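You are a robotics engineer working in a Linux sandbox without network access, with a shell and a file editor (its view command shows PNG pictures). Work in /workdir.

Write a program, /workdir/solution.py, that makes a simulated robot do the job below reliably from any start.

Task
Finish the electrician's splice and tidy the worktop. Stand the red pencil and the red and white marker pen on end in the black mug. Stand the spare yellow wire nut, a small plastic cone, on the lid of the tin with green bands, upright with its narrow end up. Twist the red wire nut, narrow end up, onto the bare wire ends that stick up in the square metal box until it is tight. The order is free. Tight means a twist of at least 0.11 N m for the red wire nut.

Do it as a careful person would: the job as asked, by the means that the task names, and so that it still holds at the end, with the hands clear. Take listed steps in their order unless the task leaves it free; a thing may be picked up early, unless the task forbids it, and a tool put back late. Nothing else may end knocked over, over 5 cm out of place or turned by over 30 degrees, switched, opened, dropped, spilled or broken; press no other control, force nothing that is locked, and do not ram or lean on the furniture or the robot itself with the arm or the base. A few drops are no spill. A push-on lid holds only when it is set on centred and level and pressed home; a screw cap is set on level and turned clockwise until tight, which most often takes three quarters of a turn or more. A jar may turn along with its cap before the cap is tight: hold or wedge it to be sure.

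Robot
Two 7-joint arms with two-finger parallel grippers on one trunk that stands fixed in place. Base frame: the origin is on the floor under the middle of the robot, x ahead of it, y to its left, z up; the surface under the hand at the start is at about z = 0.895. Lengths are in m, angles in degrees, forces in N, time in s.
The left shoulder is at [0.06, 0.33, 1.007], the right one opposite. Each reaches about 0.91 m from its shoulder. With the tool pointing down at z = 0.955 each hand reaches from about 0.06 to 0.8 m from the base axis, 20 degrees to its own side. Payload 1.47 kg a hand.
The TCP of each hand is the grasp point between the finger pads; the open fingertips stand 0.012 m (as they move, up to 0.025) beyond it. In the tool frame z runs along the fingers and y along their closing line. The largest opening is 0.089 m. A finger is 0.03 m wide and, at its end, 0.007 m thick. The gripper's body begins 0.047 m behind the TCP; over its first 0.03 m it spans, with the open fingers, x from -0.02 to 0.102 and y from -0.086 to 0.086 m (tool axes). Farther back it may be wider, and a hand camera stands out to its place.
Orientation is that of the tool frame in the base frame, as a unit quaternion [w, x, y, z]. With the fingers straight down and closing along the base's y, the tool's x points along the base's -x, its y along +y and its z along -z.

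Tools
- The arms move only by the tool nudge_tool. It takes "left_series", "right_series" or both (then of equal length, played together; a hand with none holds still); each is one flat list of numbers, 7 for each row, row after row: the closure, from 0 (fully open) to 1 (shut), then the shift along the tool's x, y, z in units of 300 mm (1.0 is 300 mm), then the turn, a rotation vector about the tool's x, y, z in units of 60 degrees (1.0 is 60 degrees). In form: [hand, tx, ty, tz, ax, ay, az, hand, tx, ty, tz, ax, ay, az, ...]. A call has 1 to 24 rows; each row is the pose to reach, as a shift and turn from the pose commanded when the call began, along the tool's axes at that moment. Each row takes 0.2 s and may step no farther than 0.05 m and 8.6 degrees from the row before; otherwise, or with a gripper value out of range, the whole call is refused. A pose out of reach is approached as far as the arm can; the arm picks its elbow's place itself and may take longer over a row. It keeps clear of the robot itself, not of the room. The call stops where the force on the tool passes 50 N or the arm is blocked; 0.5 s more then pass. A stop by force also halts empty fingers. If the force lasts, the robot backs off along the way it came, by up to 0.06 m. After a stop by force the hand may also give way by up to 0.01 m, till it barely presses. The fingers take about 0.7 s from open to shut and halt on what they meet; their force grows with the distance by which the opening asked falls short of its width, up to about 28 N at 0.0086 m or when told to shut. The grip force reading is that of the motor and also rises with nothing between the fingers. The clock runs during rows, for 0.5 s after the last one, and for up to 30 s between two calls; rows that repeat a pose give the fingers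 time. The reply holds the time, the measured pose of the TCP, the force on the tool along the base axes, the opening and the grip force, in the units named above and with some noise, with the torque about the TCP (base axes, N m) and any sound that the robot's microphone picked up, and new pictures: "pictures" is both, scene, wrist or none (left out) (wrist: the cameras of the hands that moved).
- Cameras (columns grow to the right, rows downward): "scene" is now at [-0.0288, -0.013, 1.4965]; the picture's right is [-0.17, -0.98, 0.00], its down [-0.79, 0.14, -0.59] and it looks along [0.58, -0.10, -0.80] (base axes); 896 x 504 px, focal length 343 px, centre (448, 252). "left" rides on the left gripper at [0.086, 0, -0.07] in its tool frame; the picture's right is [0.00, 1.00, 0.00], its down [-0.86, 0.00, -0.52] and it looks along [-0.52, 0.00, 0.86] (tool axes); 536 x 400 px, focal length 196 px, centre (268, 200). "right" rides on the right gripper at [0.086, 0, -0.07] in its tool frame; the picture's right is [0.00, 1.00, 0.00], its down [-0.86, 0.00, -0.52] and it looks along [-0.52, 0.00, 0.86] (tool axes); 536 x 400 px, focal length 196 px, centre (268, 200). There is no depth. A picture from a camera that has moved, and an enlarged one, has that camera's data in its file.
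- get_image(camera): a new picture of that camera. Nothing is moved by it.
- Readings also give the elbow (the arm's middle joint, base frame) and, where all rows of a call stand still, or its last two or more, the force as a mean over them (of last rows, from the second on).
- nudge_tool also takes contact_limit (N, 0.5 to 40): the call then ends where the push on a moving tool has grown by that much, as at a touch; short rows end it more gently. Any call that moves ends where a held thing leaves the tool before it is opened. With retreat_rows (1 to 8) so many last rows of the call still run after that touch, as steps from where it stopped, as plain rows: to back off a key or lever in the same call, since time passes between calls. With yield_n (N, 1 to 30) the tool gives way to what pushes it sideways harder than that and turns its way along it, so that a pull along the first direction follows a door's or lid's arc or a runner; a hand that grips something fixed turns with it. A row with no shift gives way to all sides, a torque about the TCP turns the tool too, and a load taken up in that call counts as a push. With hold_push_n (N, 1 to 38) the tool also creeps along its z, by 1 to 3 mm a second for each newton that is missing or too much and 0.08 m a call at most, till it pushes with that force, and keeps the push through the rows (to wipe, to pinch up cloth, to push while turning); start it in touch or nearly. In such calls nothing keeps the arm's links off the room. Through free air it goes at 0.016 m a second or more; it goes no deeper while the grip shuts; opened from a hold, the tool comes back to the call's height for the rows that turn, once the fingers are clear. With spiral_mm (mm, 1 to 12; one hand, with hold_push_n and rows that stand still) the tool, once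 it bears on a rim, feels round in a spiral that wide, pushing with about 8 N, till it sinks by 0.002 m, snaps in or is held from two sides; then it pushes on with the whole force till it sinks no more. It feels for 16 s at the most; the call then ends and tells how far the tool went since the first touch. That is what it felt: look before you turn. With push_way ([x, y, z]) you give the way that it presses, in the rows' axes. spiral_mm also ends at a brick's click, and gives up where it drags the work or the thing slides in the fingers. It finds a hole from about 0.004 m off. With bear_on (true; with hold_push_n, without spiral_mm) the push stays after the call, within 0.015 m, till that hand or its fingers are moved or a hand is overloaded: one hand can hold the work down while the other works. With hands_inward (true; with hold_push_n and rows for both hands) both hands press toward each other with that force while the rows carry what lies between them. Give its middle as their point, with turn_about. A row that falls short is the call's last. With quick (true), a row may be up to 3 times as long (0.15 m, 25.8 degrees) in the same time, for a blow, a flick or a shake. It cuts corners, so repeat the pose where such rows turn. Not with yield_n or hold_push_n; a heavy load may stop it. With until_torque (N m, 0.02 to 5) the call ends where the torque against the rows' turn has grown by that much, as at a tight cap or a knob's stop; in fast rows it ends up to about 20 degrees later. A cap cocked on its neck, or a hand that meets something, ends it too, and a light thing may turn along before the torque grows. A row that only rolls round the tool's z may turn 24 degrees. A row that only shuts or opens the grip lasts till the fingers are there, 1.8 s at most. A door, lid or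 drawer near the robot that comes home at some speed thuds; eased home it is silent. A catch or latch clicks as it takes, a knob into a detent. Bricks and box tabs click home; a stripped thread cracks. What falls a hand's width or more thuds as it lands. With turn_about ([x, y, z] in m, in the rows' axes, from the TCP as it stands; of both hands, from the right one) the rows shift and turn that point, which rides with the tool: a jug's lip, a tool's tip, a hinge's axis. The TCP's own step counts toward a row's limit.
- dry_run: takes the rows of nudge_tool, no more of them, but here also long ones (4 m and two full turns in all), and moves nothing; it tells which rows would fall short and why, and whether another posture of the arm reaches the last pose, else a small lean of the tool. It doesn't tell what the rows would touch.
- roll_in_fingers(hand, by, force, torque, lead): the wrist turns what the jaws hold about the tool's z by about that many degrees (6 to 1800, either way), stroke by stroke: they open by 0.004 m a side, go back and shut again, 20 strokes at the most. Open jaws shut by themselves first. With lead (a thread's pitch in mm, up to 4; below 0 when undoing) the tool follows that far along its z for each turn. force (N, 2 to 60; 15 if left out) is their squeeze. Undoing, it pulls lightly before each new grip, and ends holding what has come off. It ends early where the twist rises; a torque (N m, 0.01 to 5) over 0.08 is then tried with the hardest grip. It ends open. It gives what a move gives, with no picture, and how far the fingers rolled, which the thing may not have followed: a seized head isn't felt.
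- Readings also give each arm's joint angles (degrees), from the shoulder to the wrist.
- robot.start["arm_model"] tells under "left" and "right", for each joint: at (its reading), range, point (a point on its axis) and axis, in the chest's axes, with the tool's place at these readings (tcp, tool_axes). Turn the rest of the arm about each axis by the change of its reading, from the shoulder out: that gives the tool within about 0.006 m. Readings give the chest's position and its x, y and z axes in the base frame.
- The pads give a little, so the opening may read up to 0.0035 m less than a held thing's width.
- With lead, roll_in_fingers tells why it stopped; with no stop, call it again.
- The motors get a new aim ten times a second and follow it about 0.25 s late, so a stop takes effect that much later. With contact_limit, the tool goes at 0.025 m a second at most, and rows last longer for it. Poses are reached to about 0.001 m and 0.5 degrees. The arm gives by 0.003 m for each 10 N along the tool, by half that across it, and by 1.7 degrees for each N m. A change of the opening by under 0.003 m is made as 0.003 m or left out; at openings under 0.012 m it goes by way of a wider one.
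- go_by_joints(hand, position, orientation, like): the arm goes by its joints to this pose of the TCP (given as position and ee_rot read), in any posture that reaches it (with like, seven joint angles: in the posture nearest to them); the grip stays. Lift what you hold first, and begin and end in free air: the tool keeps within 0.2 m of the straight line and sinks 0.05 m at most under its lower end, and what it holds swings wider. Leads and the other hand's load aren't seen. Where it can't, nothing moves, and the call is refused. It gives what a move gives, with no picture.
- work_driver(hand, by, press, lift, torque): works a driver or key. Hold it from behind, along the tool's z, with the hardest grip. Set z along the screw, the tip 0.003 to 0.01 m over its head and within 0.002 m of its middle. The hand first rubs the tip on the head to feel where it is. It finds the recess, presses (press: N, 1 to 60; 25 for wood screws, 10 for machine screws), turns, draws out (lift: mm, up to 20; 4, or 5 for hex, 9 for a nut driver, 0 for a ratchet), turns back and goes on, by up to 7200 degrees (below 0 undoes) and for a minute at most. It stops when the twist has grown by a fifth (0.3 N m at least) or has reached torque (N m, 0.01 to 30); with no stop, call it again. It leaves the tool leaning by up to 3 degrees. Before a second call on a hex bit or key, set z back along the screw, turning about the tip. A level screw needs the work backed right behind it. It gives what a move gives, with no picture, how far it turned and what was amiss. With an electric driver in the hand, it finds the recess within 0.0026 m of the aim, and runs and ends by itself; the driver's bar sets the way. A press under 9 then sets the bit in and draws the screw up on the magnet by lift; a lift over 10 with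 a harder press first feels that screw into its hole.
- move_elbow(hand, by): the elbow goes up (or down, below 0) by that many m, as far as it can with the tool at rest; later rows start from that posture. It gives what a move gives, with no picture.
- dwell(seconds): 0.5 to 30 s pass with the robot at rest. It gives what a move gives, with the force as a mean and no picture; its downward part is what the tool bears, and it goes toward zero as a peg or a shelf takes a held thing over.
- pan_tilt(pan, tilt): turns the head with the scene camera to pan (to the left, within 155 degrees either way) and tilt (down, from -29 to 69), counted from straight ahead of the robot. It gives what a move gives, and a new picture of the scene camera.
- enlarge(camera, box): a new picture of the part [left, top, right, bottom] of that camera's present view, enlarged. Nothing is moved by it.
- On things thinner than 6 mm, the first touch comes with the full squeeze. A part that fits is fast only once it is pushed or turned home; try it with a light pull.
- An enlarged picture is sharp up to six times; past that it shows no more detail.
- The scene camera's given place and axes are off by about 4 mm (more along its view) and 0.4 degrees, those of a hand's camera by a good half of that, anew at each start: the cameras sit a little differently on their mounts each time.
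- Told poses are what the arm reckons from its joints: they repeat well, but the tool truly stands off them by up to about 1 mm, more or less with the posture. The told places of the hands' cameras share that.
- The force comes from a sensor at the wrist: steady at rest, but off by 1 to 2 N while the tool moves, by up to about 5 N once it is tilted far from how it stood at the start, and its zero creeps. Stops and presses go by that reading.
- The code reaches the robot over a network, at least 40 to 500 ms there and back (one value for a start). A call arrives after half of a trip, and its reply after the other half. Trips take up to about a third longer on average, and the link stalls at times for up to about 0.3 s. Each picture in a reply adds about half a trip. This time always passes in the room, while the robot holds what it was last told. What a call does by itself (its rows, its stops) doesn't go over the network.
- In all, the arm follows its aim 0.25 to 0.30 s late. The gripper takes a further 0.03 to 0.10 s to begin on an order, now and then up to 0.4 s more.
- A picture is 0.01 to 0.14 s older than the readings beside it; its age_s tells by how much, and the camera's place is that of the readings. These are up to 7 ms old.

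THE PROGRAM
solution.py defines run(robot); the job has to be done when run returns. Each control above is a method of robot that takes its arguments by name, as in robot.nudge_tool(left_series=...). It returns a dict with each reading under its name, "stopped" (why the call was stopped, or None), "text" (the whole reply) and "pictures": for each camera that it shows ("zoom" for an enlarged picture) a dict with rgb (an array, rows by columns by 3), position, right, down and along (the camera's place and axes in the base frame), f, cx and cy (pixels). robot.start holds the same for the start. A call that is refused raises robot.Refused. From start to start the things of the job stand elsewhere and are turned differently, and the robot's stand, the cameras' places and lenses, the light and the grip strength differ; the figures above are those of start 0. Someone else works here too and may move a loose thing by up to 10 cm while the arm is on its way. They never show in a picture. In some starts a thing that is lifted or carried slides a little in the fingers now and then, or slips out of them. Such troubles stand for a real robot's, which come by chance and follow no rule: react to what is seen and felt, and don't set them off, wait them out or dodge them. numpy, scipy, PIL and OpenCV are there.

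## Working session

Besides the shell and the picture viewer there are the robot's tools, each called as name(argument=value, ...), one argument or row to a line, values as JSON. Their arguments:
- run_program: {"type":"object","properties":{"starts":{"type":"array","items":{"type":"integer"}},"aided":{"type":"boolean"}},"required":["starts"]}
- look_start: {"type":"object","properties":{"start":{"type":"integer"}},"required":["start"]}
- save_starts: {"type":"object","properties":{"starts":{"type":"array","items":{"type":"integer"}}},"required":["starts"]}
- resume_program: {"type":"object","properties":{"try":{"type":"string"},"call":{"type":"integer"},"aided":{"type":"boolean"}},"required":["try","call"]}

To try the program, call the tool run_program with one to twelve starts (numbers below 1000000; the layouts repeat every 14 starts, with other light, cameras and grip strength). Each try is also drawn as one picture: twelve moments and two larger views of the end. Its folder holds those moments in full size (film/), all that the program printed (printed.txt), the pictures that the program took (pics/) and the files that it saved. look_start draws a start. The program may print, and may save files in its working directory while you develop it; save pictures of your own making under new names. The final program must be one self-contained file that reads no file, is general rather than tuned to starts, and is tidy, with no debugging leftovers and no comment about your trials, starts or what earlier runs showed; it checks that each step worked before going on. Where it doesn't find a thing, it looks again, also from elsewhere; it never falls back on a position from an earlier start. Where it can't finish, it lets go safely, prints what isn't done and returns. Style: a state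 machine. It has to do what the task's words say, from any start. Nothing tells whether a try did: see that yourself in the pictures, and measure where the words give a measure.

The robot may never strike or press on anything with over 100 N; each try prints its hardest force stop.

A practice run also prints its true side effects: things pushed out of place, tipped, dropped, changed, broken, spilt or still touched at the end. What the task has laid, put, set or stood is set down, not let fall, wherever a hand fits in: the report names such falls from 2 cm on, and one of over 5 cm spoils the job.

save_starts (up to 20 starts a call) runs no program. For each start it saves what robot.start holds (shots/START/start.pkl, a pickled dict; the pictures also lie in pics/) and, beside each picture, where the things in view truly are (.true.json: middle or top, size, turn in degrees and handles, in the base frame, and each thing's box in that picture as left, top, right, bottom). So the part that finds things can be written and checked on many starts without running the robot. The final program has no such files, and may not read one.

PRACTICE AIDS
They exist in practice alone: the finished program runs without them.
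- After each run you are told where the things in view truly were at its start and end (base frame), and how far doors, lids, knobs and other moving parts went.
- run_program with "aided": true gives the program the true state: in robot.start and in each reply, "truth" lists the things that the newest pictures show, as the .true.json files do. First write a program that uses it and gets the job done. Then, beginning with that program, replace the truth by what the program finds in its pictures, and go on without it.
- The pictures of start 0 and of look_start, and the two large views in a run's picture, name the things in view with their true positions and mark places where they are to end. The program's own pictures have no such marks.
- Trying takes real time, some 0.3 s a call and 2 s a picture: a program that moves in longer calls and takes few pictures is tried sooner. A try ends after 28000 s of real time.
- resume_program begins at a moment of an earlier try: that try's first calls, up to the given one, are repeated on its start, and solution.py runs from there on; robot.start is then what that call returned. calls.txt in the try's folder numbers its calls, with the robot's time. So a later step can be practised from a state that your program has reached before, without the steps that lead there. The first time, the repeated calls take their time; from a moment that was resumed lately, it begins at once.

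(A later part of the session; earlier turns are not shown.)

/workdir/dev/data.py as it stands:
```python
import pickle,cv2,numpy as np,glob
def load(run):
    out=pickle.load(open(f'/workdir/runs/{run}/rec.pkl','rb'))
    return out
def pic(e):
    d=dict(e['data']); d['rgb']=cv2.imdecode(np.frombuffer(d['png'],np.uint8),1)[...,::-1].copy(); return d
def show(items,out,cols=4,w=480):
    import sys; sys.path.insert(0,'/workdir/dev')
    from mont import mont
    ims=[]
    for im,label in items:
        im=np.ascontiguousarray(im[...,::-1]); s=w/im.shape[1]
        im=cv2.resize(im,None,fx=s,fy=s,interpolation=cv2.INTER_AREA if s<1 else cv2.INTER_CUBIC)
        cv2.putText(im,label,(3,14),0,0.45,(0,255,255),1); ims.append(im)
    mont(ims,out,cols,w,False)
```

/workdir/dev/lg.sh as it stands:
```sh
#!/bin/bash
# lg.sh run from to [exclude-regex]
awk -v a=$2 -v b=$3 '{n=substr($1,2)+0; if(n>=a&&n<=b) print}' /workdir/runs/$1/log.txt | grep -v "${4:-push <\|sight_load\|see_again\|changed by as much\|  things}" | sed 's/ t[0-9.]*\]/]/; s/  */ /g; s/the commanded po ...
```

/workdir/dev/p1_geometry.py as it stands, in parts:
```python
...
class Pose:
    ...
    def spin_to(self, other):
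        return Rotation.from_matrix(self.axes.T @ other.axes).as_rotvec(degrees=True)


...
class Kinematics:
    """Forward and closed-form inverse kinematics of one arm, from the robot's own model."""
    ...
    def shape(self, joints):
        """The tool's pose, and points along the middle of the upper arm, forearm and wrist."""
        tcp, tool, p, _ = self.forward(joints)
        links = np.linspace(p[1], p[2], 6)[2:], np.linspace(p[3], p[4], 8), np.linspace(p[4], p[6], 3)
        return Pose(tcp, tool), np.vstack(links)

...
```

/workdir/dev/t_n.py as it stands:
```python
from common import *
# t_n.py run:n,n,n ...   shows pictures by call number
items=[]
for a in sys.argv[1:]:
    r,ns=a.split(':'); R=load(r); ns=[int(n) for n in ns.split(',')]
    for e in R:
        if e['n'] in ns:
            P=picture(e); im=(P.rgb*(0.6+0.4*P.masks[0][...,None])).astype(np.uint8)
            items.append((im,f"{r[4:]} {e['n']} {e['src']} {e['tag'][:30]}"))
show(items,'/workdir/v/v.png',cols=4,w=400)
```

run_program(
  starts=[21,23,32,33,34,35,36,37,38,39,40,41],
  aided=true,
)

```text
start 21: the program ran to its end; ended at 282 s after 203 calls; force stops 0; side effects: none; picture: runs/014_start21/film.png
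truly, at the start (base frame, m): pencil middle [0.516, -0.097, 0.899], turned -28.0 degrees; mug2 top [0.658, 0.488, 0.902], turned -100.0 degrees; marker pen middle [0.545, 0.335, 0.904], turned -2.0 degrees; yellow wire nut middle [0.466, -0.386, 0.908], turned -100.0 degrees; enamel tin middle [0.624, -0.236, 0.955], turned 59.0 degrees; junction box middle [0.509, 0.195, 0.925], turned -87.0 degrees; red wire nut middle [0.57, 0.05, 0.908], turned -180.0 degrees
truly, at the end (base frame, m): pencil middle [0.653, 0.467, 0.974], turned 108.0 degrees; mug2 top [0.658, 0.488, 0.902], turned -100.0 degrees; marker pen middle [0.665, 0.472, 0.968], turned 110.0 degrees; yellow wire nut middle [0.624, -0.235, 1.028], turned -84.0 degrees; enamel tin middle [0.624, -0.236, 0.955], turned 59.0 degrees; junction box middle [0.51, 0.194, 0.925], turned -88.0 degrees
truly, parts that move: flat battery release tab slides from 0 (shut) to 2 (open) mm: -0 at the start, -0 to -0 on the way, -0 at the end; peninsula end upper drawer slides from 0 (shut) to 434 (open) mm: 0 at the start, 0 to 0 on the way, 0 at the end; peninsula middle second door turns from 0 (shut) to 100 (open) degrees: 0 at the start, 0 to 0 on the way, 0 at the end; driver battery release tab slides from 0 (shut) to 2 (open) mm: -0 at the start, -0 to -0 on the way, -0 at the end; impact driver direction slider slides from 0 (shut) to 8 (open) mm: 0 at the start, 0 to 0 on the way, 0 at the end; second hinge screw slides from 0 (shut) to 13 (open) mm: 0 at the start, 0 to 0 on the way, 0 at the end; third hinge screw slides from 0 (shut) to 13 (open) mm: 13 at the start, 13 to 13 on the way, 13 at the end; first hinge screw slides from 0 (shut) to 13 (open) mm: 0 at the start, 0 to 0 on the way, 0 at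 the end
The job is done.

start 23: the program ran to its end; ended at 355 s after 201 calls; force stops 0; side effects: none; picture: runs/014_start23/film.png
truly, at the start (base frame, m): pencil middle [0.618, -0.221, 0.899], turned 71.0 degrees; mug2 top [0.504, 0.34, 0.902], turned -14.0 degrees; marker pen middle [0.458, 0.177, 0.904], turned -5.0 degrees; yellow wire nut middle [0.555, -0.361, 0.908], turned 101.0 degrees; enamel tin middle [0.457, -0.365, 0.955], turned -136.0 degrees; junction box middle [0.627, 0.093, 0.925], turned -115.0 degrees; red wire nut middle [0.52, 0.1, 0.908], turned 180.0 degrees; spare mug middle [0.522, 0.335, 0.942], turned -14.0 degrees
truly, at the end (base frame, m): pencil middle [0.524, 0.349, 0.988], turned -24.0 degrees; mug2 top [0.504, 0.34, 0.902], turned -14.0 degrees; marker pen middle [0.493, 0.329, 0.967], turned -136.0 degrees; yellow wire nut middle [0.458, -0.374, 1.028], turned 177.0 degrees; enamel tin middle [0.457, -0.365, 0.955], turned -136.0 degrees; junction box middle [0.629, 0.092, 0.925], turned -115.0 degrees
truly, parts that move: flat battery release tab slides from 0 (shut) to 2 (open) mm: -0 at the start, -0 to -0 on the way, -0 at the end; peninsula end upper drawer slides from 0 (shut) to 434 (open) mm: 0 at the start, 0 to 0 on the way, 0 at the end; driver battery release tab slides from 0 (shut) to 2 (open) mm: -0 at the start, -0 to -0 on the way, -0 at the end; impact driver direction slider slides from 0 (shut) to 8 (open) mm: 0 at the start, 0 to 0 on the way, 0 at the end
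The job is done.

start 32: the program ran to its end; ended at 367 s after 270 calls; force stops 0; side effects: none; picture: runs/014_start32/film.png
truly, at the start (base frame, m): pencil middle [0.664, -0.017, 0.899], turned 76.0 degrees; mug2 top [0.687, 0.521, 0.902], turned -148.0 degrees; marker pen middle [0.662, 0.306, 0.904], turned -89.0 degrees; yellow wire nut middle [0.557, 0.042, 0.908], turned 16.0 degrees; enamel tin middle [0.551, -0.132, 0.955], turned 113.0 degrees; junction box middle [0.517, 0.253, 0.925], turned 90.0 degrees; red wire nut middle [0.57, 0.1, 0.908], turned 180.0 degrees; long driver bit middle [0.735, -0.1, 0.898], turned -92.0 degrees
truly, at the end (base frame, m): pencil middle [0.569, 0.034, 0.899], turned -159.0 degrees; mug2 top [0.687, 0.521, 0.902], turned -148.0 degrees; marker pen middle [0.692, 0.539, 0.968], turned 90.0 degrees; yellow wire nut middle [0.551, -0.129, 1.028], turned 2.0 degrees; enamel tin middle [0.551, -0.132, 0.955], turned 113.0 degrees; junction box middle [0.517, 0.254, 0.925], turned 90.0 degrees
truly, parts that move: flat battery release tab slides from 0 (shut) to 2 (open) mm: -0 at the start, -0 to -0 on the way, -0 at the end; peninsula end upper drawer slides from 0 (shut) to 434 (open) mm: 0 at the start, 0 to 0 on the way, 0 at the end; driver battery release tab slides from 0 (shut) to 2 (open) mm: -0 at the start, -0 to -0 on the way, -0 at the end; peninsula middle first door turns from 0 (shut) to 100 (open) degrees: 0 at the start, 0 to 0 on the way, 0 at the end; impact driver direction slider slides from 0 (shut) to 8 (open) mm: 0 at the start, 0 to 0 on the way, 0 at the end; first hinge screw slides from 0 (shut) to 13 (open) mm: 0 at the start, 0 to 0 on the way, 0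 at the end; peninsula end second drawer slides from 0 (shut) to 434 (open) mm: 0 at the start, 0 to 0 on the way, 0 at the end; charged battery release tab slides from 0 (shut) to 2 (open) mm: -0 at the start, -0 to -0 on the way, -0 at the end
marker: the fingers did not shut on it
pencil: the left hand fell short of its place
pencil: the left hand fell short of its place
The job is done.

start 33: the program ran to its end; ended at 309 s after 202 calls; force stops 0; side effects: none; picture: runs/014_start33/film.png
truly, at the start (base frame, m): pencil middle [0.459, 0.044, 0.899], turned -93.0 degrees; mug2 top [0.713, 0.334, 0.902], turned -149.0 degrees; marker pen middle [0.61, 0.477, 0.904], turned 41.0 degrees; yellow wire nut middle [0.594, -0.07, 0.908], turned -179.0 degrees; enamel tin middle [0.619, -0.34, 0.955], turned 60.0 degrees; junction box middle [0.516, 0.253, 0.925], turned 177.0 degrees; red wire nut middle [0.57, 0.15, 0.908], turned -180.0 degrees
truly, at the end (base frame, m): pencil middle [0.712, 0.357, 0.975], turned 61.0 degrees; mug2 top [0.713, 0.334, 0.902], turned -149.0 degrees; marker pen middle [0.721, 0.349, 0.968], turned -115.0 degrees; yellow wire nut middle [0.619, -0.339, 1.028], turned 165.0 degrees; enamel tin middle [0.619, -0.34, 0.955], turned 60.0 degrees; junction box middle [0.518, 0.252, 0.925], turned 176.0 degrees
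truly, parts that move: peninsula end upper drawer slides from 0 (shut) to 434 (open) mm: 0 at the start, 0 to 0 on the way, 0 at the end; driver battery release tab slides from 0 (shut) to 2 (open) mm: -0 at the start, -0 to -0 on the way, -0 at the end; impact driver direction slider slides from 0 (shut) to 8 (open) mm: 0 at the start, 0 to 0 on the way, 0 at the end; impact driver trigger slides from 0 (shut) to 8 (open) mm: -0 at the start, -0 to -0 on the way, -0 at the end; cordless drill direction slider slides from 0 (shut) to 8 (open) mm: 0 at the start, 0 to 0 on the way, 0 at the end; drill battery release tab slides from 0 (shut) to 2 (open) mm: -0 at the start, -0 to -0 on the way, -0 at the end; fourth hinge screw slides from 0 (shut) to 13 (open) mm: 13 at the start, 13 to 13 on the way, 13 at the end; flat battery release tab slides from 0 (shut) to 2 (open) mm: -0 at the start, -0 to -0 on the way, -0 at the end
The job is done.

start 34: the program ran to its end; ended at 411 s after 230 calls; force stops 0; side effects: none; picture: runs/014_start34/film.png
truly, at the start (base frame, m): pencil middle [0.603, -0.181, 0.899], turned -1.0 degrees; mug2 top [0.459, 0.295, 0.902], turned -16.0 degrees; marker pen middle [0.643, 0.073, 0.904], turned -151.0 degrees; yellow wire nut middle [0.658, -0.287, 0.908], turned 122.0 degrees; enamel tin middle [0.525, -0.305, 0.955], turned 105.0 degrees; junction box middle [0.65, 0.19, 0.925], turned 180.0 degrees; spare mug middle [0.476, 0.29, 0.942], turned -16.0 degrees; red wire nut middle [0.52, 0.15, 0.908], turned -180.0 degrees; brass knob middle [0.7, -0.23, 0.91], turned -180.0 degrees
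truly, at the end (base frame, m): pencil middle [0.459, 0.276, 0.973], turned 72.0 degrees; mug2 top [0.459, 0.295, 0.902], turned -16.0 degrees; marker pen middle [0.444, 0.3, 0.967], turned 166.0 degrees; yellow wire nut middle [0.527, -0.307, 1.028], turned 121.0 degrees; enamel tin middle [0.525, -0.305, 0.955], turned 105.0 degrees; junction box middle [0.651, 0.19, 0.925], turned 176.0 degrees
truly, parts that move: flat battery release tab slides from 0 (shut) to 2 (open) mm: -0 at the start, -0 to -0 on the way, -0 at the end; peninsula end upper drawer slides from 0 (shut) to 434 (open) mm: 0 at the start, 0 to 0 on the way, 0 at the end; impact driver direction slider slides from 0 (shut) to 8 (open) mm: 0 at the start, 0 to 0 on the way, 0 at the end; impact driver trigger slides from 0 (shut) to 8 (open) mm: -0 at the start, -0 to -0 on the way, -0 at the end; driver battery release tab slides from 0 (shut) to 2 (open) mm: -0 at the start, -0 to -0 on the way, -0 at the end; cordless drill direction slider slides from 0 (shut) to 8 (open) mm: 0 at the start, 0 to 0 on the way, 0 at the end; fourth hinge screw slides from 0 (shut) to 13 (open) mm: 13 at the start, 13 to 13 on the way, 13 at the end; third hinge screw slides from 0 (shut) to 13 (open) mm: 13 at the start, 13 to 13 on the way, 13 at the end
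yellow nut: the yellow nut is no longer where it was
The job is done.

start 35: the program ran to its end; ended at 275 s after 203 calls; force stops 0; side effects: none; picture: runs/014_start35/film.png
truly, at the start (base frame, m): pencil middle [0.516, -0.097, 0.899], turned -28.0 degrees; mug2 top [0.658, 0.488, 0.902], turned -100.0 degrees; marker pen middle [0.545, 0.335, 0.904], turned -2.0 degrees; yellow wire nut middle [0.466, -0.386, 0.908], turned -100.0 degrees; enamel tin middle [0.624, -0.236, 0.955], turned 59.0 degrees; junction box middle [0.509, 0.195, 0.925], turned -87.0 degrees; red wire nut middle [0.57, 0.05, 0.908], turned 180.0 degrees
truly, at the end (base frame, m): pencil middle [0.676, 0.502, 0.975], turned -103.0 degrees; mug2 top [0.658, 0.488, 0.902], turned -100.0 degrees; marker pen middle [0.662, 0.472, 0.967], turned 107.0 degrees; yellow wire nut middle [0.627, -0.237, 1.028], turned -71.0 degrees; enamel tin middle [0.624, -0.236, 0.955], turned 59.0 degrees; junction box middle [0.509, 0.195, 0.925], turned -85.0 degrees
truly, parts that move: peninsula end upper drawer slides from 0 (shut) to 434 (open) mm: 0 at the start, 0 to 0 on the way, 0 at the end; peninsula middle second door turns from 0 (shut) to 100 (open) degrees: 0 at the start, 0 to 0 on the way, 0 at the end; driver battery release tab slides from 0 (shut) to 2 (open) mm: -0 at the start, -0 to -0 on the way, -0 at the end; impact driver direction slider slides from 0 (shut) to 8 (open) mm: 0 at the start, 0 to 0 on the way, 0 at the end; third hinge screw slides from 0 (shut) to 13 (open) mm: 13 at the start, 13 to 13 on the way, 13 at the end; second hinge screw slides from 0 (shut) to 13 (open) mm: 0 at the start, 0 to 0 on the way, 0 at the end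; first hinge screw slides from 0 (shut) to 13 (open) mm: 0 at the start, 0 to 0 on the way, 0 at the end; flat battery release tab slides from 0 (shut) to 2 (open) mm: -0 at the start, -0 to -0 on the way, -0 at the end
The job is done.

start 36: the program ran to its end; ended at 330 s after 205 calls; force stops 0; side effects: none; picture: runs/014_start36/film.png
truly, at the start (base frame, m): pencil middle [0.622, -0.062, 0.899], turned 95.0 degrees; mug2 top [0.541, 0.333, 0.902], turned 83.0 degrees; marker pen middle [0.681, 0.431, 0.904], turned 76.0 degrees; yellow wire nut middle [0.578, -0.089, 0.908], turned -166.0 degrees; enamel tin middle [0.511, -0.265, 0.955], turned 107.0 degrees; junction box middle [0.672, 0.135, 0.925], turned 91.0 degrees; spare mug middle [0.543, 0.351, 0.942], turned 83.0 degrees; red wire nut middle [0.57, 0.1, 0.908], turned 180.0 degrees
truly, at the end (base frame, m): pencil middle [0.53, 0.351, 0.974], turned 98.0 degrees; mug2 top [0.541, 0.333, 0.902], turned 83.0 degrees; marker pen middle [0.544, 0.351, 0.968], turned 94.0 degrees; yellow wire nut middle [0.512, -0.262, 1.028], turned -152.0 degrees; enamel tin middle [0.511, -0.265, 0.955], turned 107.0 degrees; junction box middle [0.673, 0.135, 0.925], turned 89.0 degrees
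truly, parts that move: peninsula end upper drawer slides from 0 (shut) to 434 (open) mm: 0 at the start, 0 to 0 on the way, 0 at the end; flat battery release tab slides from 0 (shut) to 2 (open) mm: -0 at the start, -0 to -0 on the way, -0 at the end; driver battery release tab slides from 0 (shut) to 2 (open) mm: -0 at the start, -0 to -0 on the way, -0 at the end; peninsula middle first door turns from 0 (shut) to 100 (open) degrees: 0 at the start, 0 to 0 on the way, 0 at the end; impact driver direction slider slides from 0 (shut) to 8 (open) mm: 0 at the start, 0 to 0 on the way, 0 at the end
The job is done.

start 37: the program ran to its end; ended at 291 s after 200 calls; force stops 0; side effects: none; picture: runs/014_start37/film.png
truly, at the start (base frame, m): pencil middle [0.618, -0.221, 0.899], turned 71.0 degrees; mug2 top [0.504, 0.34, 0.902], turned -14.0 degrees; marker pen middle [0.458, 0.177, 0.904], turned -5.0 degrees; yellow wire nut middle [0.555, -0.361, 0.908], turned 101.0 degrees; enamel tin middle [0.457, -0.365, 0.955], turned -136.0 degrees; junction box middle [0.627, 0.093, 0.925], turned -115.0 degrees; red wire nut middle [0.52, 0.1, 0.908], turned -180.0 degrees; spare mug middle [0.521, 0.336, 0.942], turned -14.0 degrees
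truly, at the end (base frame, m): pencil middle [0.511, 0.351, 0.988], turned 33.0 degrees; mug2 top [0.504, 0.34, 0.902], turned -14.0 degrees; marker pen middle [0.492, 0.324, 0.969], turned -118.0 degrees; yellow wire nut middle [0.458, -0.363, 1.028], turned -177.0 degrees; enamel tin middle [0.457, -0.365, 0.955], turned -136.0 degrees; junction box middle [0.627, 0.091, 0.925], turned -115.0 degrees
truly, parts that move: flat battery release tab slides from 0 (shut) to 2 (open) mm: -0 at the start, -0 to -0 on the way, -0 at the end; peninsula end upper drawer slides from 0 (shut) to 434 (open) mm: 0 at the start, 0 to 0 on the way, 0 at the end; driver battery release tab slides from 0 (shut) to 2 (open) mm: -0 at the start, -0 to -0 on the way, -0 at the end; impact driver direction slider slides from 0 (shut) to 8 (open) mm: 0 at the start, 0 to 0 on the way, 0 at the end; second hinge screw slides from 0 (shut) to 13 (open) mm: 0 at the start, 0 to 0 on the way, 0 at the end
The job is done.

start 38: the program ran to its end; ended at 713 s after 568 calls; force stops 0; side effects: nut yellow on the floor; picture: runs/014_start38/film.png
truly, at the start (base frame, m): pencil middle [0.564, -0.107, 0.899], turned 91.0 degrees; mug2 top [0.639, 0.269, 0.902], turned 87.0 degrees; marker pen middle [0.52, 0.25, 0.904], turned 72.0 degrees; yellow wire nut middle [0.45, -0.338, 0.908], turned -170.0 degrees; enamel tin middle [0.553, -0.305, 0.955], turned -93.0 degrees; junction box middle [0.653, 0.098, 0.925], turned -112.0 degrees; red wire nut middle [0.52, 0.1, 0.908], turned -180.0 degrees; spare mug middle [0.64, 0.287, 0.942], turned 87.0 degrees
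truly, at the end (base frame, m): pencil middle [0.657, 0.267, 0.988], turned -167.0 degrees; mug2 top [0.639, 0.269, 0.902], turned 87.0 degrees; marker pen middle [0.64, 0.249, 0.969], turned 83.0 degrees; enamel tin middle [0.553, -0.305, 0.955], turned -93.0 degrees; junction box middle [0.653, 0.098, 0.925], turned -110.0 degrees
truly, parts that move: peninsula end upper drawer slides from 0 (shut) to 434 (open) mm: 0 at the start, 0 to 0 on the way, 0 at the end; flat battery release tab slides from 0 (shut) to 2 (open) mm: -0 at the start, -0 to -0 on the way, -0 at the end; impact driver direction slider slides from 0 (shut) to 8 (open) mm: 0 at the start, 0 to 0 on the way, 0 at the end; impact driver trigger slides from 0 (shut) to 8 (open) mm: -0 at the start, -0 to -0 on the way, -0 at the end; driver battery release tab slides from 0 (shut) to 2 (open) mm: -0 at the start, -0 to -0 on the way, -0 at the end; peninsula middle second door turns from 0 (shut) to 100 (open) degrees: 0 at the start, 0 to 0 on the way, 0 at the end; cordless drill direction slider slides from 0 (shut) to 8 (open) mm: 0 at the start, 0 to 0 on the way, 0 at the end; drill battery release tab slides from 0 (shut) to 2 (open) mm: -0 at the start, -0 to -0 on the way, -0 at the end
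yellow nut: the right arm was stopped: stopped (right hand): the held thing left the tool; the commanded pose is now the measured one
yellow nut: the yellow nut is nowhere to be seen
yellow nut: the yellow nut is nowhere to be seen
yellow nut: the yellow nut is nowhere to be seen
Not done: the yellow wire nut does not stand on the tin.

start 39: the program ran to its end; ended at 316 s after 224 calls; force stops 0; side effects: none; picture: runs/014_start39/film.png
truly, at the start (base frame, m): pencil middle [0.372, 0.111, 0.899], turned -72.0 degrees; mug2 top [0.554, 0.521, 0.902], turned -150.0 degrees; marker pen middle [0.488, 0.346, 0.904], turned 134.0 degrees; yellow wire nut middle [0.632, -0.165, 0.908], turned 114.0 degrees; enamel tin middle [0.634, -0.333, 0.955], turned -15.0 degrees; junction box middle [0.55, 0.141, 0.925], turned -169.0 degrees; red wire nut middle [0.47, 0.15, 0.908], turned 180.0 degrees; long driver bit middle [0.635, -0.05, 0.898], turned -92.0 degrees; brass knob middle [0.65, -0.23, 0.91], turned 180.0 degrees
truly, at the end (base frame, m): pencil middle [0.569, 0.505, 0.975], turned -77.0 degrees; mug2 top [0.554, 0.521, 0.902], turned -150.0 degrees; marker pen middle [0.559, 0.503, 0.968], turned 102.0 degrees; yellow wire nut middle [0.638, -0.331, 1.028], turned 114.0 degrees; enamel tin middle [0.634, -0.333, 0.955], turned -15.0 degrees; junction box middle [0.552, 0.141, 0.925], turned -169.0 degrees; spare mug middle [0.539, 0.512, 0.942], turned -150.0 degrees
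truly, parts that move: driver battery release tab slides from 0 (shut) to 2 (open) mm: -0 at the start, -0 to -0 on the way, -0 at the end; flat battery release tab slides from 0 (shut) to 2 (open) mm: -0 at the start, -0 to -0 on the way, -0 at the end; peninsula end upper drawer slides from 0 (shut) to 434 (open) mm: 0 at the start, 0 to 0 on the way, 0 at the end; impact driver direction slider slides from 0 (shut) to 8 (open) mm: 0 at the start, 0 to 0 on the way, 0 at the end; third hinge screw slides from 0 (shut) to 13 (open) mm: 13 at the start, 13 to 13 on the way, 13 at the end; fourth hinge screw slides from 0 (shut) to 13 (open) mm: 13 at the start, 13 to 13 on the way, 13 at the end; second hinge screw slides from 0 (shut) to 13 (open) mm: 0 at the start, 0 to 0 on the way, 0 at the end; impact driver trigger slides from 0 (shut) to 8 (open) mm: -0 at the start, -0 to -0 on the way, -0 at the end
marker: the marker is no longer where it was
The job is done.

start 40: the program ran to its end; ended at 639 s after 548 calls; force stops 0; side effects: nut yellow tipped; picture: runs/014_start40/film.png
truly, at the start (base frame, m): pencil middle [0.476, 0.187, 0.899], turned 86.0 degrees; mug2 top [0.587, 0.27, 0.902], turned 86.0 degrees; marker pen middle [0.554, 0.467, 0.904], turned -41.0 degrees; yellow wire nut middle [0.522, -0.215, 0.908], turned 76.0 degrees; enamel tin middle [0.559, -0.359, 0.955], turned -69.0 degrees; junction box middle [0.621, 0.151, 0.925], turned -164.0 degrees; red wire nut middle [0.52, 0.15, 0.908], turned 180.0 degrees; long driver bit middle [0.685, -0.05, 0.898], turned -92.0 degrees; spare mug middle [0.588, 0.288, 0.942], turned 86.0 degrees; brass knob middle [0.7, -0.23, 0.91], turned 180.0 degrees
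truly, at the end (base frame, m): pencil middle [0.574, 0.283, 0.973], turned -60.0 degrees; mug2 top [0.587, 0.27, 0.902], turned 86.0 degrees; marker pen middle [0.587, 0.288, 0.968], turned 97.0 degrees; enamel tin middle [0.559, -0.359, 0.955], turned -69.0 degrees; junction box middle [0.624, 0.151, 0.925], turned -163.0 degrees
truly, parts that move: flat battery release tab slides from 0 (shut) to 2 (open) mm: -0 at the start, -0 to -0 on the way, -0 at the end; peninsula end upper drawer slides from 0 (shut) to 434 (open) mm: 0 at the start, 0 to 0 on the way, 0 at the end; driver battery release tab slides from 0 (shut) to 2 (open) mm: -0 at the start, -0 to -0 on the way, -0 at the end; impact driver direction slider slides from 0 (shut) to 8 (open) mm: 0 at the start, 0 to 0 on the way, 0 at the end; impact driver trigger slides from 0 (shut) to 8 (open) mm: -0 at the start, -0 to -0 on the way, -0 at the end; cordless drill direction slider slides from 0 (shut) to 8 (open) mm: 0 at the start, 0 to 0 on the way, 0 at the end; drill battery release tab slides from 0 (shut) to 2 (open) mm: -0 at the start, -0 to -0 on the way, -0 at the end; fourth hinge screw slides from 0 (shut) to 13 (open) mm: 13 at the start, 13 to 13 on the way, 13 at the end
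yellow nut: the right arm was stopped: stopped (right hand): the held thing left the tool; the commanded pose is now the measured one
yellow nut: the yellow nut is nowhere to be seen
yellow nut: the yellow nut is nowhere to be seen
yellow nut: the yellow nut is nowhere to be seen
Not done: the yellow wire nut does not stand on the tin.

start 41: the program ran to its end; ended at 291 s after 206 calls; force stops 0; side effects: none; picture: runs/014_start41/film.png
truly, at the start (base frame, m): pencil middle [0.568, -0.082, 0.899], turned 28.0 degrees; mug2 top [0.566, 0.254, 0.902], turned -164.0 degrees; marker pen middle [0.519, 0.43, 0.904], turned 163.0 degrees; yellow wire nut middle [0.425, -0.116, 0.908], turned 62.0 degrees; enamel tin middle [0.538, -0.241, 0.955], turned -4.0 degrees; junction box middle [0.659, 0.122, 0.925], turned 179.0 degrees; spare mug middle [0.549, 0.249, 0.942], turned -164.0 degrees; red wire nut middle [0.52, 0.1, 0.908], turned 180.0 degrees; long driver bit middle [0.685, -0.1, 0.898], turned -92.0 degrees; brass knob middle [0.7, -0.28, 0.91], turned 180.0 degrees
truly, at the end (base frame, m): pencil middle [0.583, 0.244, 0.973], turned 128.0 degrees; mug2 top [0.566, 0.254, 0.902], turned -164.0 degrees; marker pen middle [0.563, 0.239, 0.967], turned -102.0 degrees; yellow wire nut middle [0.537, -0.238, 1.028], turned 64.0 degrees; enamel tin middle [0.538, -0.241, 0.955], turned -4.0 degrees; junction box middle [0.659, 0.121, 0.925], turned 180.0 degrees
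truly, parts that move: flat battery release tab slides from 0 (shut) to 2 (open) mm: -0 at the start, -0 to -0 on the way, -0 at the end; peninsula end upper drawer slides from 0 (shut) to 434 (open) mm: 0 at the start, 0 to 0 on the way, 0 at the end; driver battery release tab slides from 0 (shut) to 2 (open) mm: -0 at the start, -0 to -0 on the way, -0 at the end; peninsula middle first door turns from 0 (shut) to 100 (open) degrees: 0 at the start, 0 to 0 on the way, 0 at the end; impact driver direction slider slides from 0 (shut) to 8 (open) mm: 0 at the start, 0 to 0 on the way, 0 at the end; fourth hinge screw slides from 0 (shut) to 13 (open) mm: 13 at the start, 13 to 13 on the way, 13 at the end; third hinge screw slides from 0 (shut) to 13 (open) mm: 13 at the start, 13 to 13 on the way, 13 at the end; peninsula end second drawer slides from 0 (shut) to 434 (open) mm: 0 at the start, 0 to 0 on the way, 0 at the end
The job is done.
```

```bash
cd /workdir; python3 dev/sm.py 014 260 | grep -v "] *$"; X='push <\|things\|changed by as much\|see_again'; W=170 dev/lg.sh 014_start32 200 270 "$X\|in hand"; for s in 38 40; do n=$(grep "left the tool" runs/014_start$s/log.txt | head -1 | sed 's/\[\([0-9]*\).*/\1/'); W=150 dev/lg.sh 014_start$s $((n-14)) $((n+22)) "$X"; grep "TRUTH moved yellow" runs/014_start$s/log.txt | cut -c1-140; done
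```

```text
014_start21 [203 t281.0 
014_start23 [201 t353.4 
014_start32 [267 t365.8 143:MOVED marker 73; 146:the fingers did not shut on it; 176:REFUSED go_by_joints it found no way there; nothing moved [ 10.  28.  -5.  53. -38. 101.   2.] [0.643 0.428 1.; 208:REFUSED go_by_joints it found no way there; nothing moved [  -4.   20.   -5.   66. 
014_start33 [202 t308.0 
014_start34 [230 t408.9 92:MOVED yellow nut 52; 93:the yellow nut is no longer where it was
014_start35 [203 t274.5 
014_start36 [205 t328.6 
014_start37 [200 t290.7 
014_start38 [568 t712.2 107:SOUND thud; 107:the held thing left the tool; the commande; 108:MOVED yellow nut 701; 108:SOUND thud; 138:miss; 147:miss; 158:miss; 163:miss; 166:miss; 176:miss; 185:miss; 189:miss; 193:miss; 197:miss; 201:miss; 208:miss; 215:miss; 219:miss; 225:miss; 225:
014_start39 [224 t315.2 128:MOVED marker 52; 129:the marker is no longer where it was
014_start40 [548 t638.6 104:SOUND thud; 104:the held thing left the tool; the commande; 105:MOVED yellow nut 747; 105:SOUND thud; 135:miss; 144:miss; 151:miss; 158:miss; 161:miss; 170:miss; 183:miss; 191:miss; 195:miss; 198:miss; 205:miss; 209:miss; 215:miss; 221:miss; 227:miss; 227:
014_start41 [206 t290.0 
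[201] fit <pencil [ 0.665 -0.008 0.899] ax [-0.25 -0.97 0. ] s0.93 err [1.3 9.2]>
[203] STATE grip pencil left q [ 7 44 11 60 28 78 -96]
[205] feel True foot None <pose [0.68 0.05 0.924] yaw 256 tilt 35>
[207] STATE carry pencil left q [ 7 45 12 58 27 78 -95]
[207] STATE put_in_mug pencil left q [ 7 45 12 58 27 78 -95]
[208] REFUSED go_by_joints it found no way there; nothing moved [ -4. 20. -5. 66. -30. 61. -132.] [0.719 0.524 1.228]
[212] TROUBLE the left hand fell short of its place
[212] STATE recover pencil left q [ 2 48 25 24 2 107 -89]
[213] STATE survey pencil left q [ 2 48 25 24 2 107 -89]
[223] STATE carry pencil left q [-51 -18 -4 92 -1 105 -65]
[227] look_down <mug [0.689 0.517 0.895] ax [-0.87 -0.5 0. ] s0.66 err [ 2.1 -3.5]>
[228] fit <marker [0.692 0.548 0.974] ax [-0.01 -0.08 1. ] s0.66 err [-0.2 9.4]>
[228] look_at_place None
[228] STATE put_in_mug pencil left q [-23 20 -3 75 13 77 -56]
[229] REFUSED go_by_joints it found no way there; nothing moved [ 9. 35. -11. 39. -48. 93. -108.] [0.685 0.486 1.265]
[233] TROUBLE the left hand fell short of its place
[233] STATE recover pencil left q [-21 37 4 24 -3 110 -59]
[234] STATE survey pencil left q [-21 39 4 22 -3 112 -59]
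[244] STATE carry pencil left q [-50 -18 -5 93 -2 105 -65]
[244] STATE set_down pencil left q [-50 -18 -5 93 -2 105 -65]
[252] feel True foot [0.6412 0.0595 0.8991] <pose [0.505 0.009 0.924] yaw 20 tilt 35>
[254] STATE locate pencil left q [ 35 6 11 116 -44 51 92]
[262] look_down <mug [0.692 0.522 0.895] ax [-0.85 -0.52 0. ] s0.60 err [4.7 1. ]>
[263] fit <marker [0.692 0.543 0.971] ax [0. 0.31 0.95] s0.91 err [0.5 3.8]>
[263] fit <pencil [0.699 0.554 0.987] ax [-0.04 0.11 0.99] s0.50 err [129.9 519.8]>
[263] look_at_place <pencil [0.699 0.554 0.987] ax [-0.04 0.11 0.99] s0.50 err [129.9 519.8]>
[263] STATE finish pencil left q [-17 10 0 90 0 65 0]
[265] find scene (<box [0.518 0.257 0.895] ax [1. 0. 0.] s0.81 err [1. 3.1]>)
[265] STATE finish red nut left q [-52 -18 -4 93 -1 105 -65]
[266] find scene (<tin [ 0.554 -0.127 0.895] ax [1. 0. 0.] s0.96 err [3. 5.]>)
[266] find scene (<yellow nut [ 0.553 -0.124 1.028] ax [0. 0. 1.] s0.89 err [2. 5.]>, <yellow nut [ 0.559 -0.126 1.021] ax [ 0.97 -0.21 -0.13] s0.74 err [7.9 3.3]>)
[266] STATE finish yellow nut left q [-52 -18 -4 93 -1 105 -65]
[267] find scene (<mug [0.687 0.521 0.895] ax [-0.86 -0.51 0. ] s0.80 err [-0. 0.1]>)
[267] fit <marker [0.689 0.54 0.971] ax [-0.06 0.28 0.96] s0.92 err [-3. 1.]>
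[267] STATE finish marker left q [-52 -18 -4 93 -1 105 -65]
[267] STATE report marker left q [-52 -18 -4 93 -1 105 -65]
[95] fit <yellow nut [ 0.447 -0.341 0.908] ax [0. 0. 1.] s0.85 err [-2.6 -3. ]>
[97] STATE grip yellow nut right q [-11 -21 2 139 18 57 101]
[101] STATE carry yellow nut right q [-11 -21 2 139 17 58 102]
[105] TRUTH in hand yellow nut [-3.3 0.1 1. ] tilt 65 thought 25 w 0.0156
[106] TRUTH in hand yellow nut [-3.3 0.1 1. ] tilt 65 thought 25 w 0.0156
[106] look_down <tin [ 0.555 -0.302 0.895] ax [1. 0. 0.] s0.75 err [2. 3.]>
[106] look_at_place None
[106] STATE set_on_tin yellow nut right q [ -39 -24 -7 136 49 77 -108]
[107] stopped go_by_joints stopped (right hand): the held thing left the tool; 
[107] SOUND thud
[107] TROUBLE the right arm was stopped: stopped (right hand): the held thing left the tool; 
[107] STATE recover yellow nut right q [-20 -2 -1 102 25 92 -53]
[108] TRUTH moved yellow nut [0.193, -0.247, 0.637] -> [-0.124 -0.286 0.013] 19.0 0 since 107
[108] SOUND thud
[109] STATE survey yellow nut right q [-20 -2 -1 99 25 95 -52]
[118] STATE locate yellow nut right q [-51 -18 -4 92 -1 105 -66]
[121] look_down <tin [ 0.555 -0.302 0.895] ax [1. 0. 0.] s0.74 err [2. 3.]>
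[125] look_down <tin [ 0.555 -0.301 0.895] ax [1. 0. 0.] s0.75 err [2. 4.]>
[126] look_at_place None
[108 t181.6]   TRUTH moved yellow nut [0.193, -0.247, 0.637] -> [-0.124 -0.286  0.013] 19.0 0 since 107
[92] fit <yellow nut [ 0.523 -0.213 0.908] ax [0. 0. 1.] s0.79 err [1. 1.7]>
[93] STATE grip yellow nut right q [ 9 15 6 96 -1 85 0]
[99] STATE carry yellow nut right q [ 9 15 6 96 -1 84 0]
[102] TRUTH in hand yellow nut [-1.3 0.2 0.7] tilt 65 thought 25 w 0.0155
[103] TRUTH in hand yellow nut [-1.3 0.2 0.7] tilt 65 thought 25 w 0.0155
[103] look_down <tin [ 0.562 -0.359 0.895] ax [1. 0. 0.] s0.91 err [3. 0.]>
[103] look_at_place None
[103] STATE set_on_tin yellow nut right q [ 38 -23 6 135 -49 76 107]
[104] stopped go_by_joints stopped (right hand): the held thing left the tool; 
[104] SOUND thud
[104] TROUBLE the right arm was stopped: stopped (right hand): the held thing left the tool; 
[104] STATE recover yellow nut right q [ 22 -8 2 110 -28 85 65]
[105] TRUTH moved yellow nut [0.338, -0.247, 0.736] -> [ 0.033 -0.161 0.059] 39.0 115 since 104
[105] SOUND thud
[106] STATE survey yellow nut right q [ 22 -8 3 107 -28 88 64]
[114] STATE locate yellow nut right q [-51 -18 -4 93 -1 105 -65]
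[118] look_down <tin [ 0.56 -0.357 0.895] ax [1. 0. 0.] s0.61 err [1. 2.]>
[122] look_down <tin [ 0.561 -0.356 0.895] ax [1. 0. 0.] s0.69 err [2. 3.]>
[123] look_at_place None
[105 t171.9]   TRUTH moved yellow nut [0.338, -0.247, 0.736] -> [ 0.033 -0.161  0.059] 39.0 115 since 104
```

```bash
cd /workdir/dev; grep -B3 REFUSED ../runs/014_start32/log.txt | grep "STATE\|REFUSED" | cut -c1-150 | head -3; cat > t_ref.py <<'E'
from common import *
import pickle
S=pickle.load(open('/workdir/shots/9/start.pkl','rb'))
K={s:Kinematics(S['arm_model'][s],np.array(S['chest position'])) for s in('left','right')}
np.set_printoptions(precision=3)
print(K['left'].limits.T)
for s,a,b in (('left',[7,45,12,58,27,78,-95],[-4,20,-5,66,-30,61,-132]),('left',[-23,20,-3,75,13,77,-56],[9,35,-11,39,-48,93,-108]),('right',[65,22,-1,92,-27,61,84],[54,38,-4,50,36,46,138]),
   ('right',[-39,-24,-7,136,49,77,-108],[-20,-2,-1,102,25,92,-53]),('right',[38,-23,6,135,-49,76,107],[22,-8,2,110,-28,85,65]),('right',[22,1,-11,104,-38,74,90],[6,17,-18,78,-8,79,65])):
    P=[K[s].shape(q)[0] for q in np.linspace(a,b,21)]; p=np.array([x.position for x in P]); line=np.linspace(p[0],p[-1],21)
    print(s,p[0],p[-1],'tilt %d %d'%(P[0].tilt,P[-1].tilt),'dev %.3f'%np.linalg.norm(p-line,axis=1).max(),'sink %.3f'%(min(p[0,2],p[-1,2])-p[:,2].min()),'turn',np.linalg.norm(P[0].spin_to(P[-1])).round(), 'reach %.3f'%np.linalg.norm(p[-1]-K[s].shoulder))
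E
python3 t_ref.py; python3 t_n.py 014_start32:263,267 014_start38:105,107
```

```text
[175 t249.9] STATE carry marker left q [ 18  20  -8  93 -23  73 107]
[175 t249.9] STATE put_in_mug marker left q [ 18  20  -8  93 -23  73 107]
[176 t251.9]   REFUSED go_by_joints it found no way there; nothing moved [ 10.  28.  -5.  53. -38. 101.   2.] [0.643 0.428 1.185]
[[-175. -116. -175.   -3. -175.  -95. -175.]
 [ 175.  118.  175.  181.  175.  178.  175.]]
left [0.679 0.045 0.974] [0.721 0.515 1.227] tilt 34 -44 dev 0.063 sink 0.000 turn 83.0 reach 0.721
left [0.629 0.548 1.083] [0.683 0.489 1.266] tilt 14 -55 dev 0.039 sink 0.000 turn 97.0 reach 0.694
right [0.399 0.181 0.97 ] [0.496 0.335 1.2  ] tilt 24 -54 dev 0.039 sink 0.000 turn 116.0 reach 0.818
right [ 0.417 -0.456  1.062] [ 0.49  -0.382  1.084] tilt 50 13 dev 0.003 sink 0.000 turn 44.0 reach 0.440
right [ 0.427 -0.208  1.062] [ 0.483 -0.264  1.083] tilt 49 22 dev 0.001 sink 0.000 turn 32.0 reach 0.435
right [ 0.577 -0.365  1.085] [ 0.628 -0.468  1.095] tilt 36 14 dev 0.003 sink 0.000 turn 23.0 reach 0.591
```

View /workdir/v/v.png

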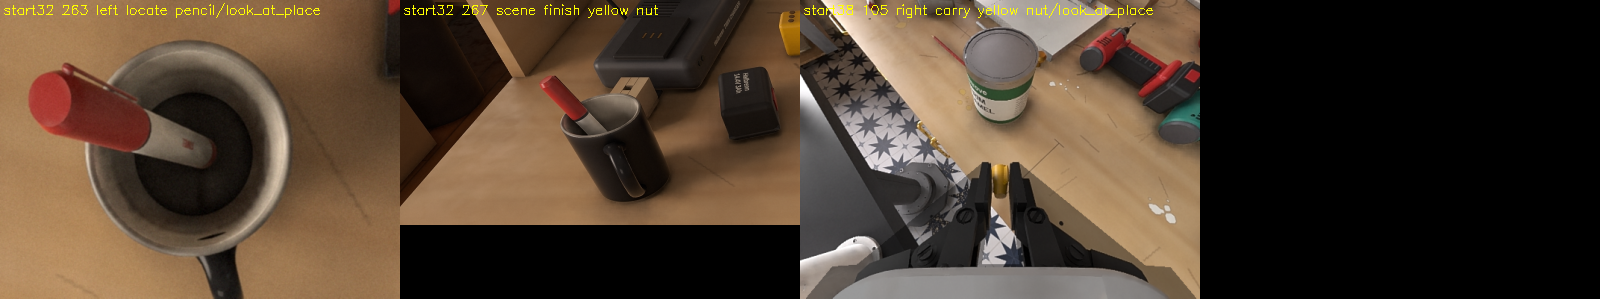

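```bash
cd /workdir; ls; ls dev; wc -l dev/p*.py; cat dev/build.sh
```

```text
dev
pics
runs
shots
solution.py
start0
v
aided1.py
base0.py
build.sh
common.py
data.py
ed.py
kin0.py
lg.sh
mont.py
old
p1_geometry.py
p2_camera.py
p2_vision.py
p3_motion.py
p4_job.py
p5_dev.py
rec.py
sm.py
t_b.py
t_box.py
t_c.py
t_cls.py
t_col.py
t_d.py
t_dim.py
t_e.py
t_f.py
t_find.py
t_h.py
t_inbox.py
t_misc.py
t_mug.py
t_n.py
t_plan.py
t_reach.py
t_ref.py
t_s.py
t_self.py
t_v.py
t_wrist.py
t_y.py
  320 dev/p1_geometry.py
   75 dev/p2_camera.py
  406 dev/p2_vision.py
  333 dev/p3_motion.py
  553 dev/p4_job.py
   94 dev/p5_dev.py
 1781 total
#!/bin/bash
cd /workdir/dev
if [ "$1" = final ]; then cat p1_geometry.py p2_vision.py p3_motion.py p4_job.py > ../solution.py
else cat p1_geometry.py p2_vision.py p3_motion.py p4_job.py p5_dev.py > ../solution.py; fi
python3 -m py_compile ../solution.py && rm -rf ../__pycache__; python3 -m pyflakes ../solution.py 2>/dev/null | head
```

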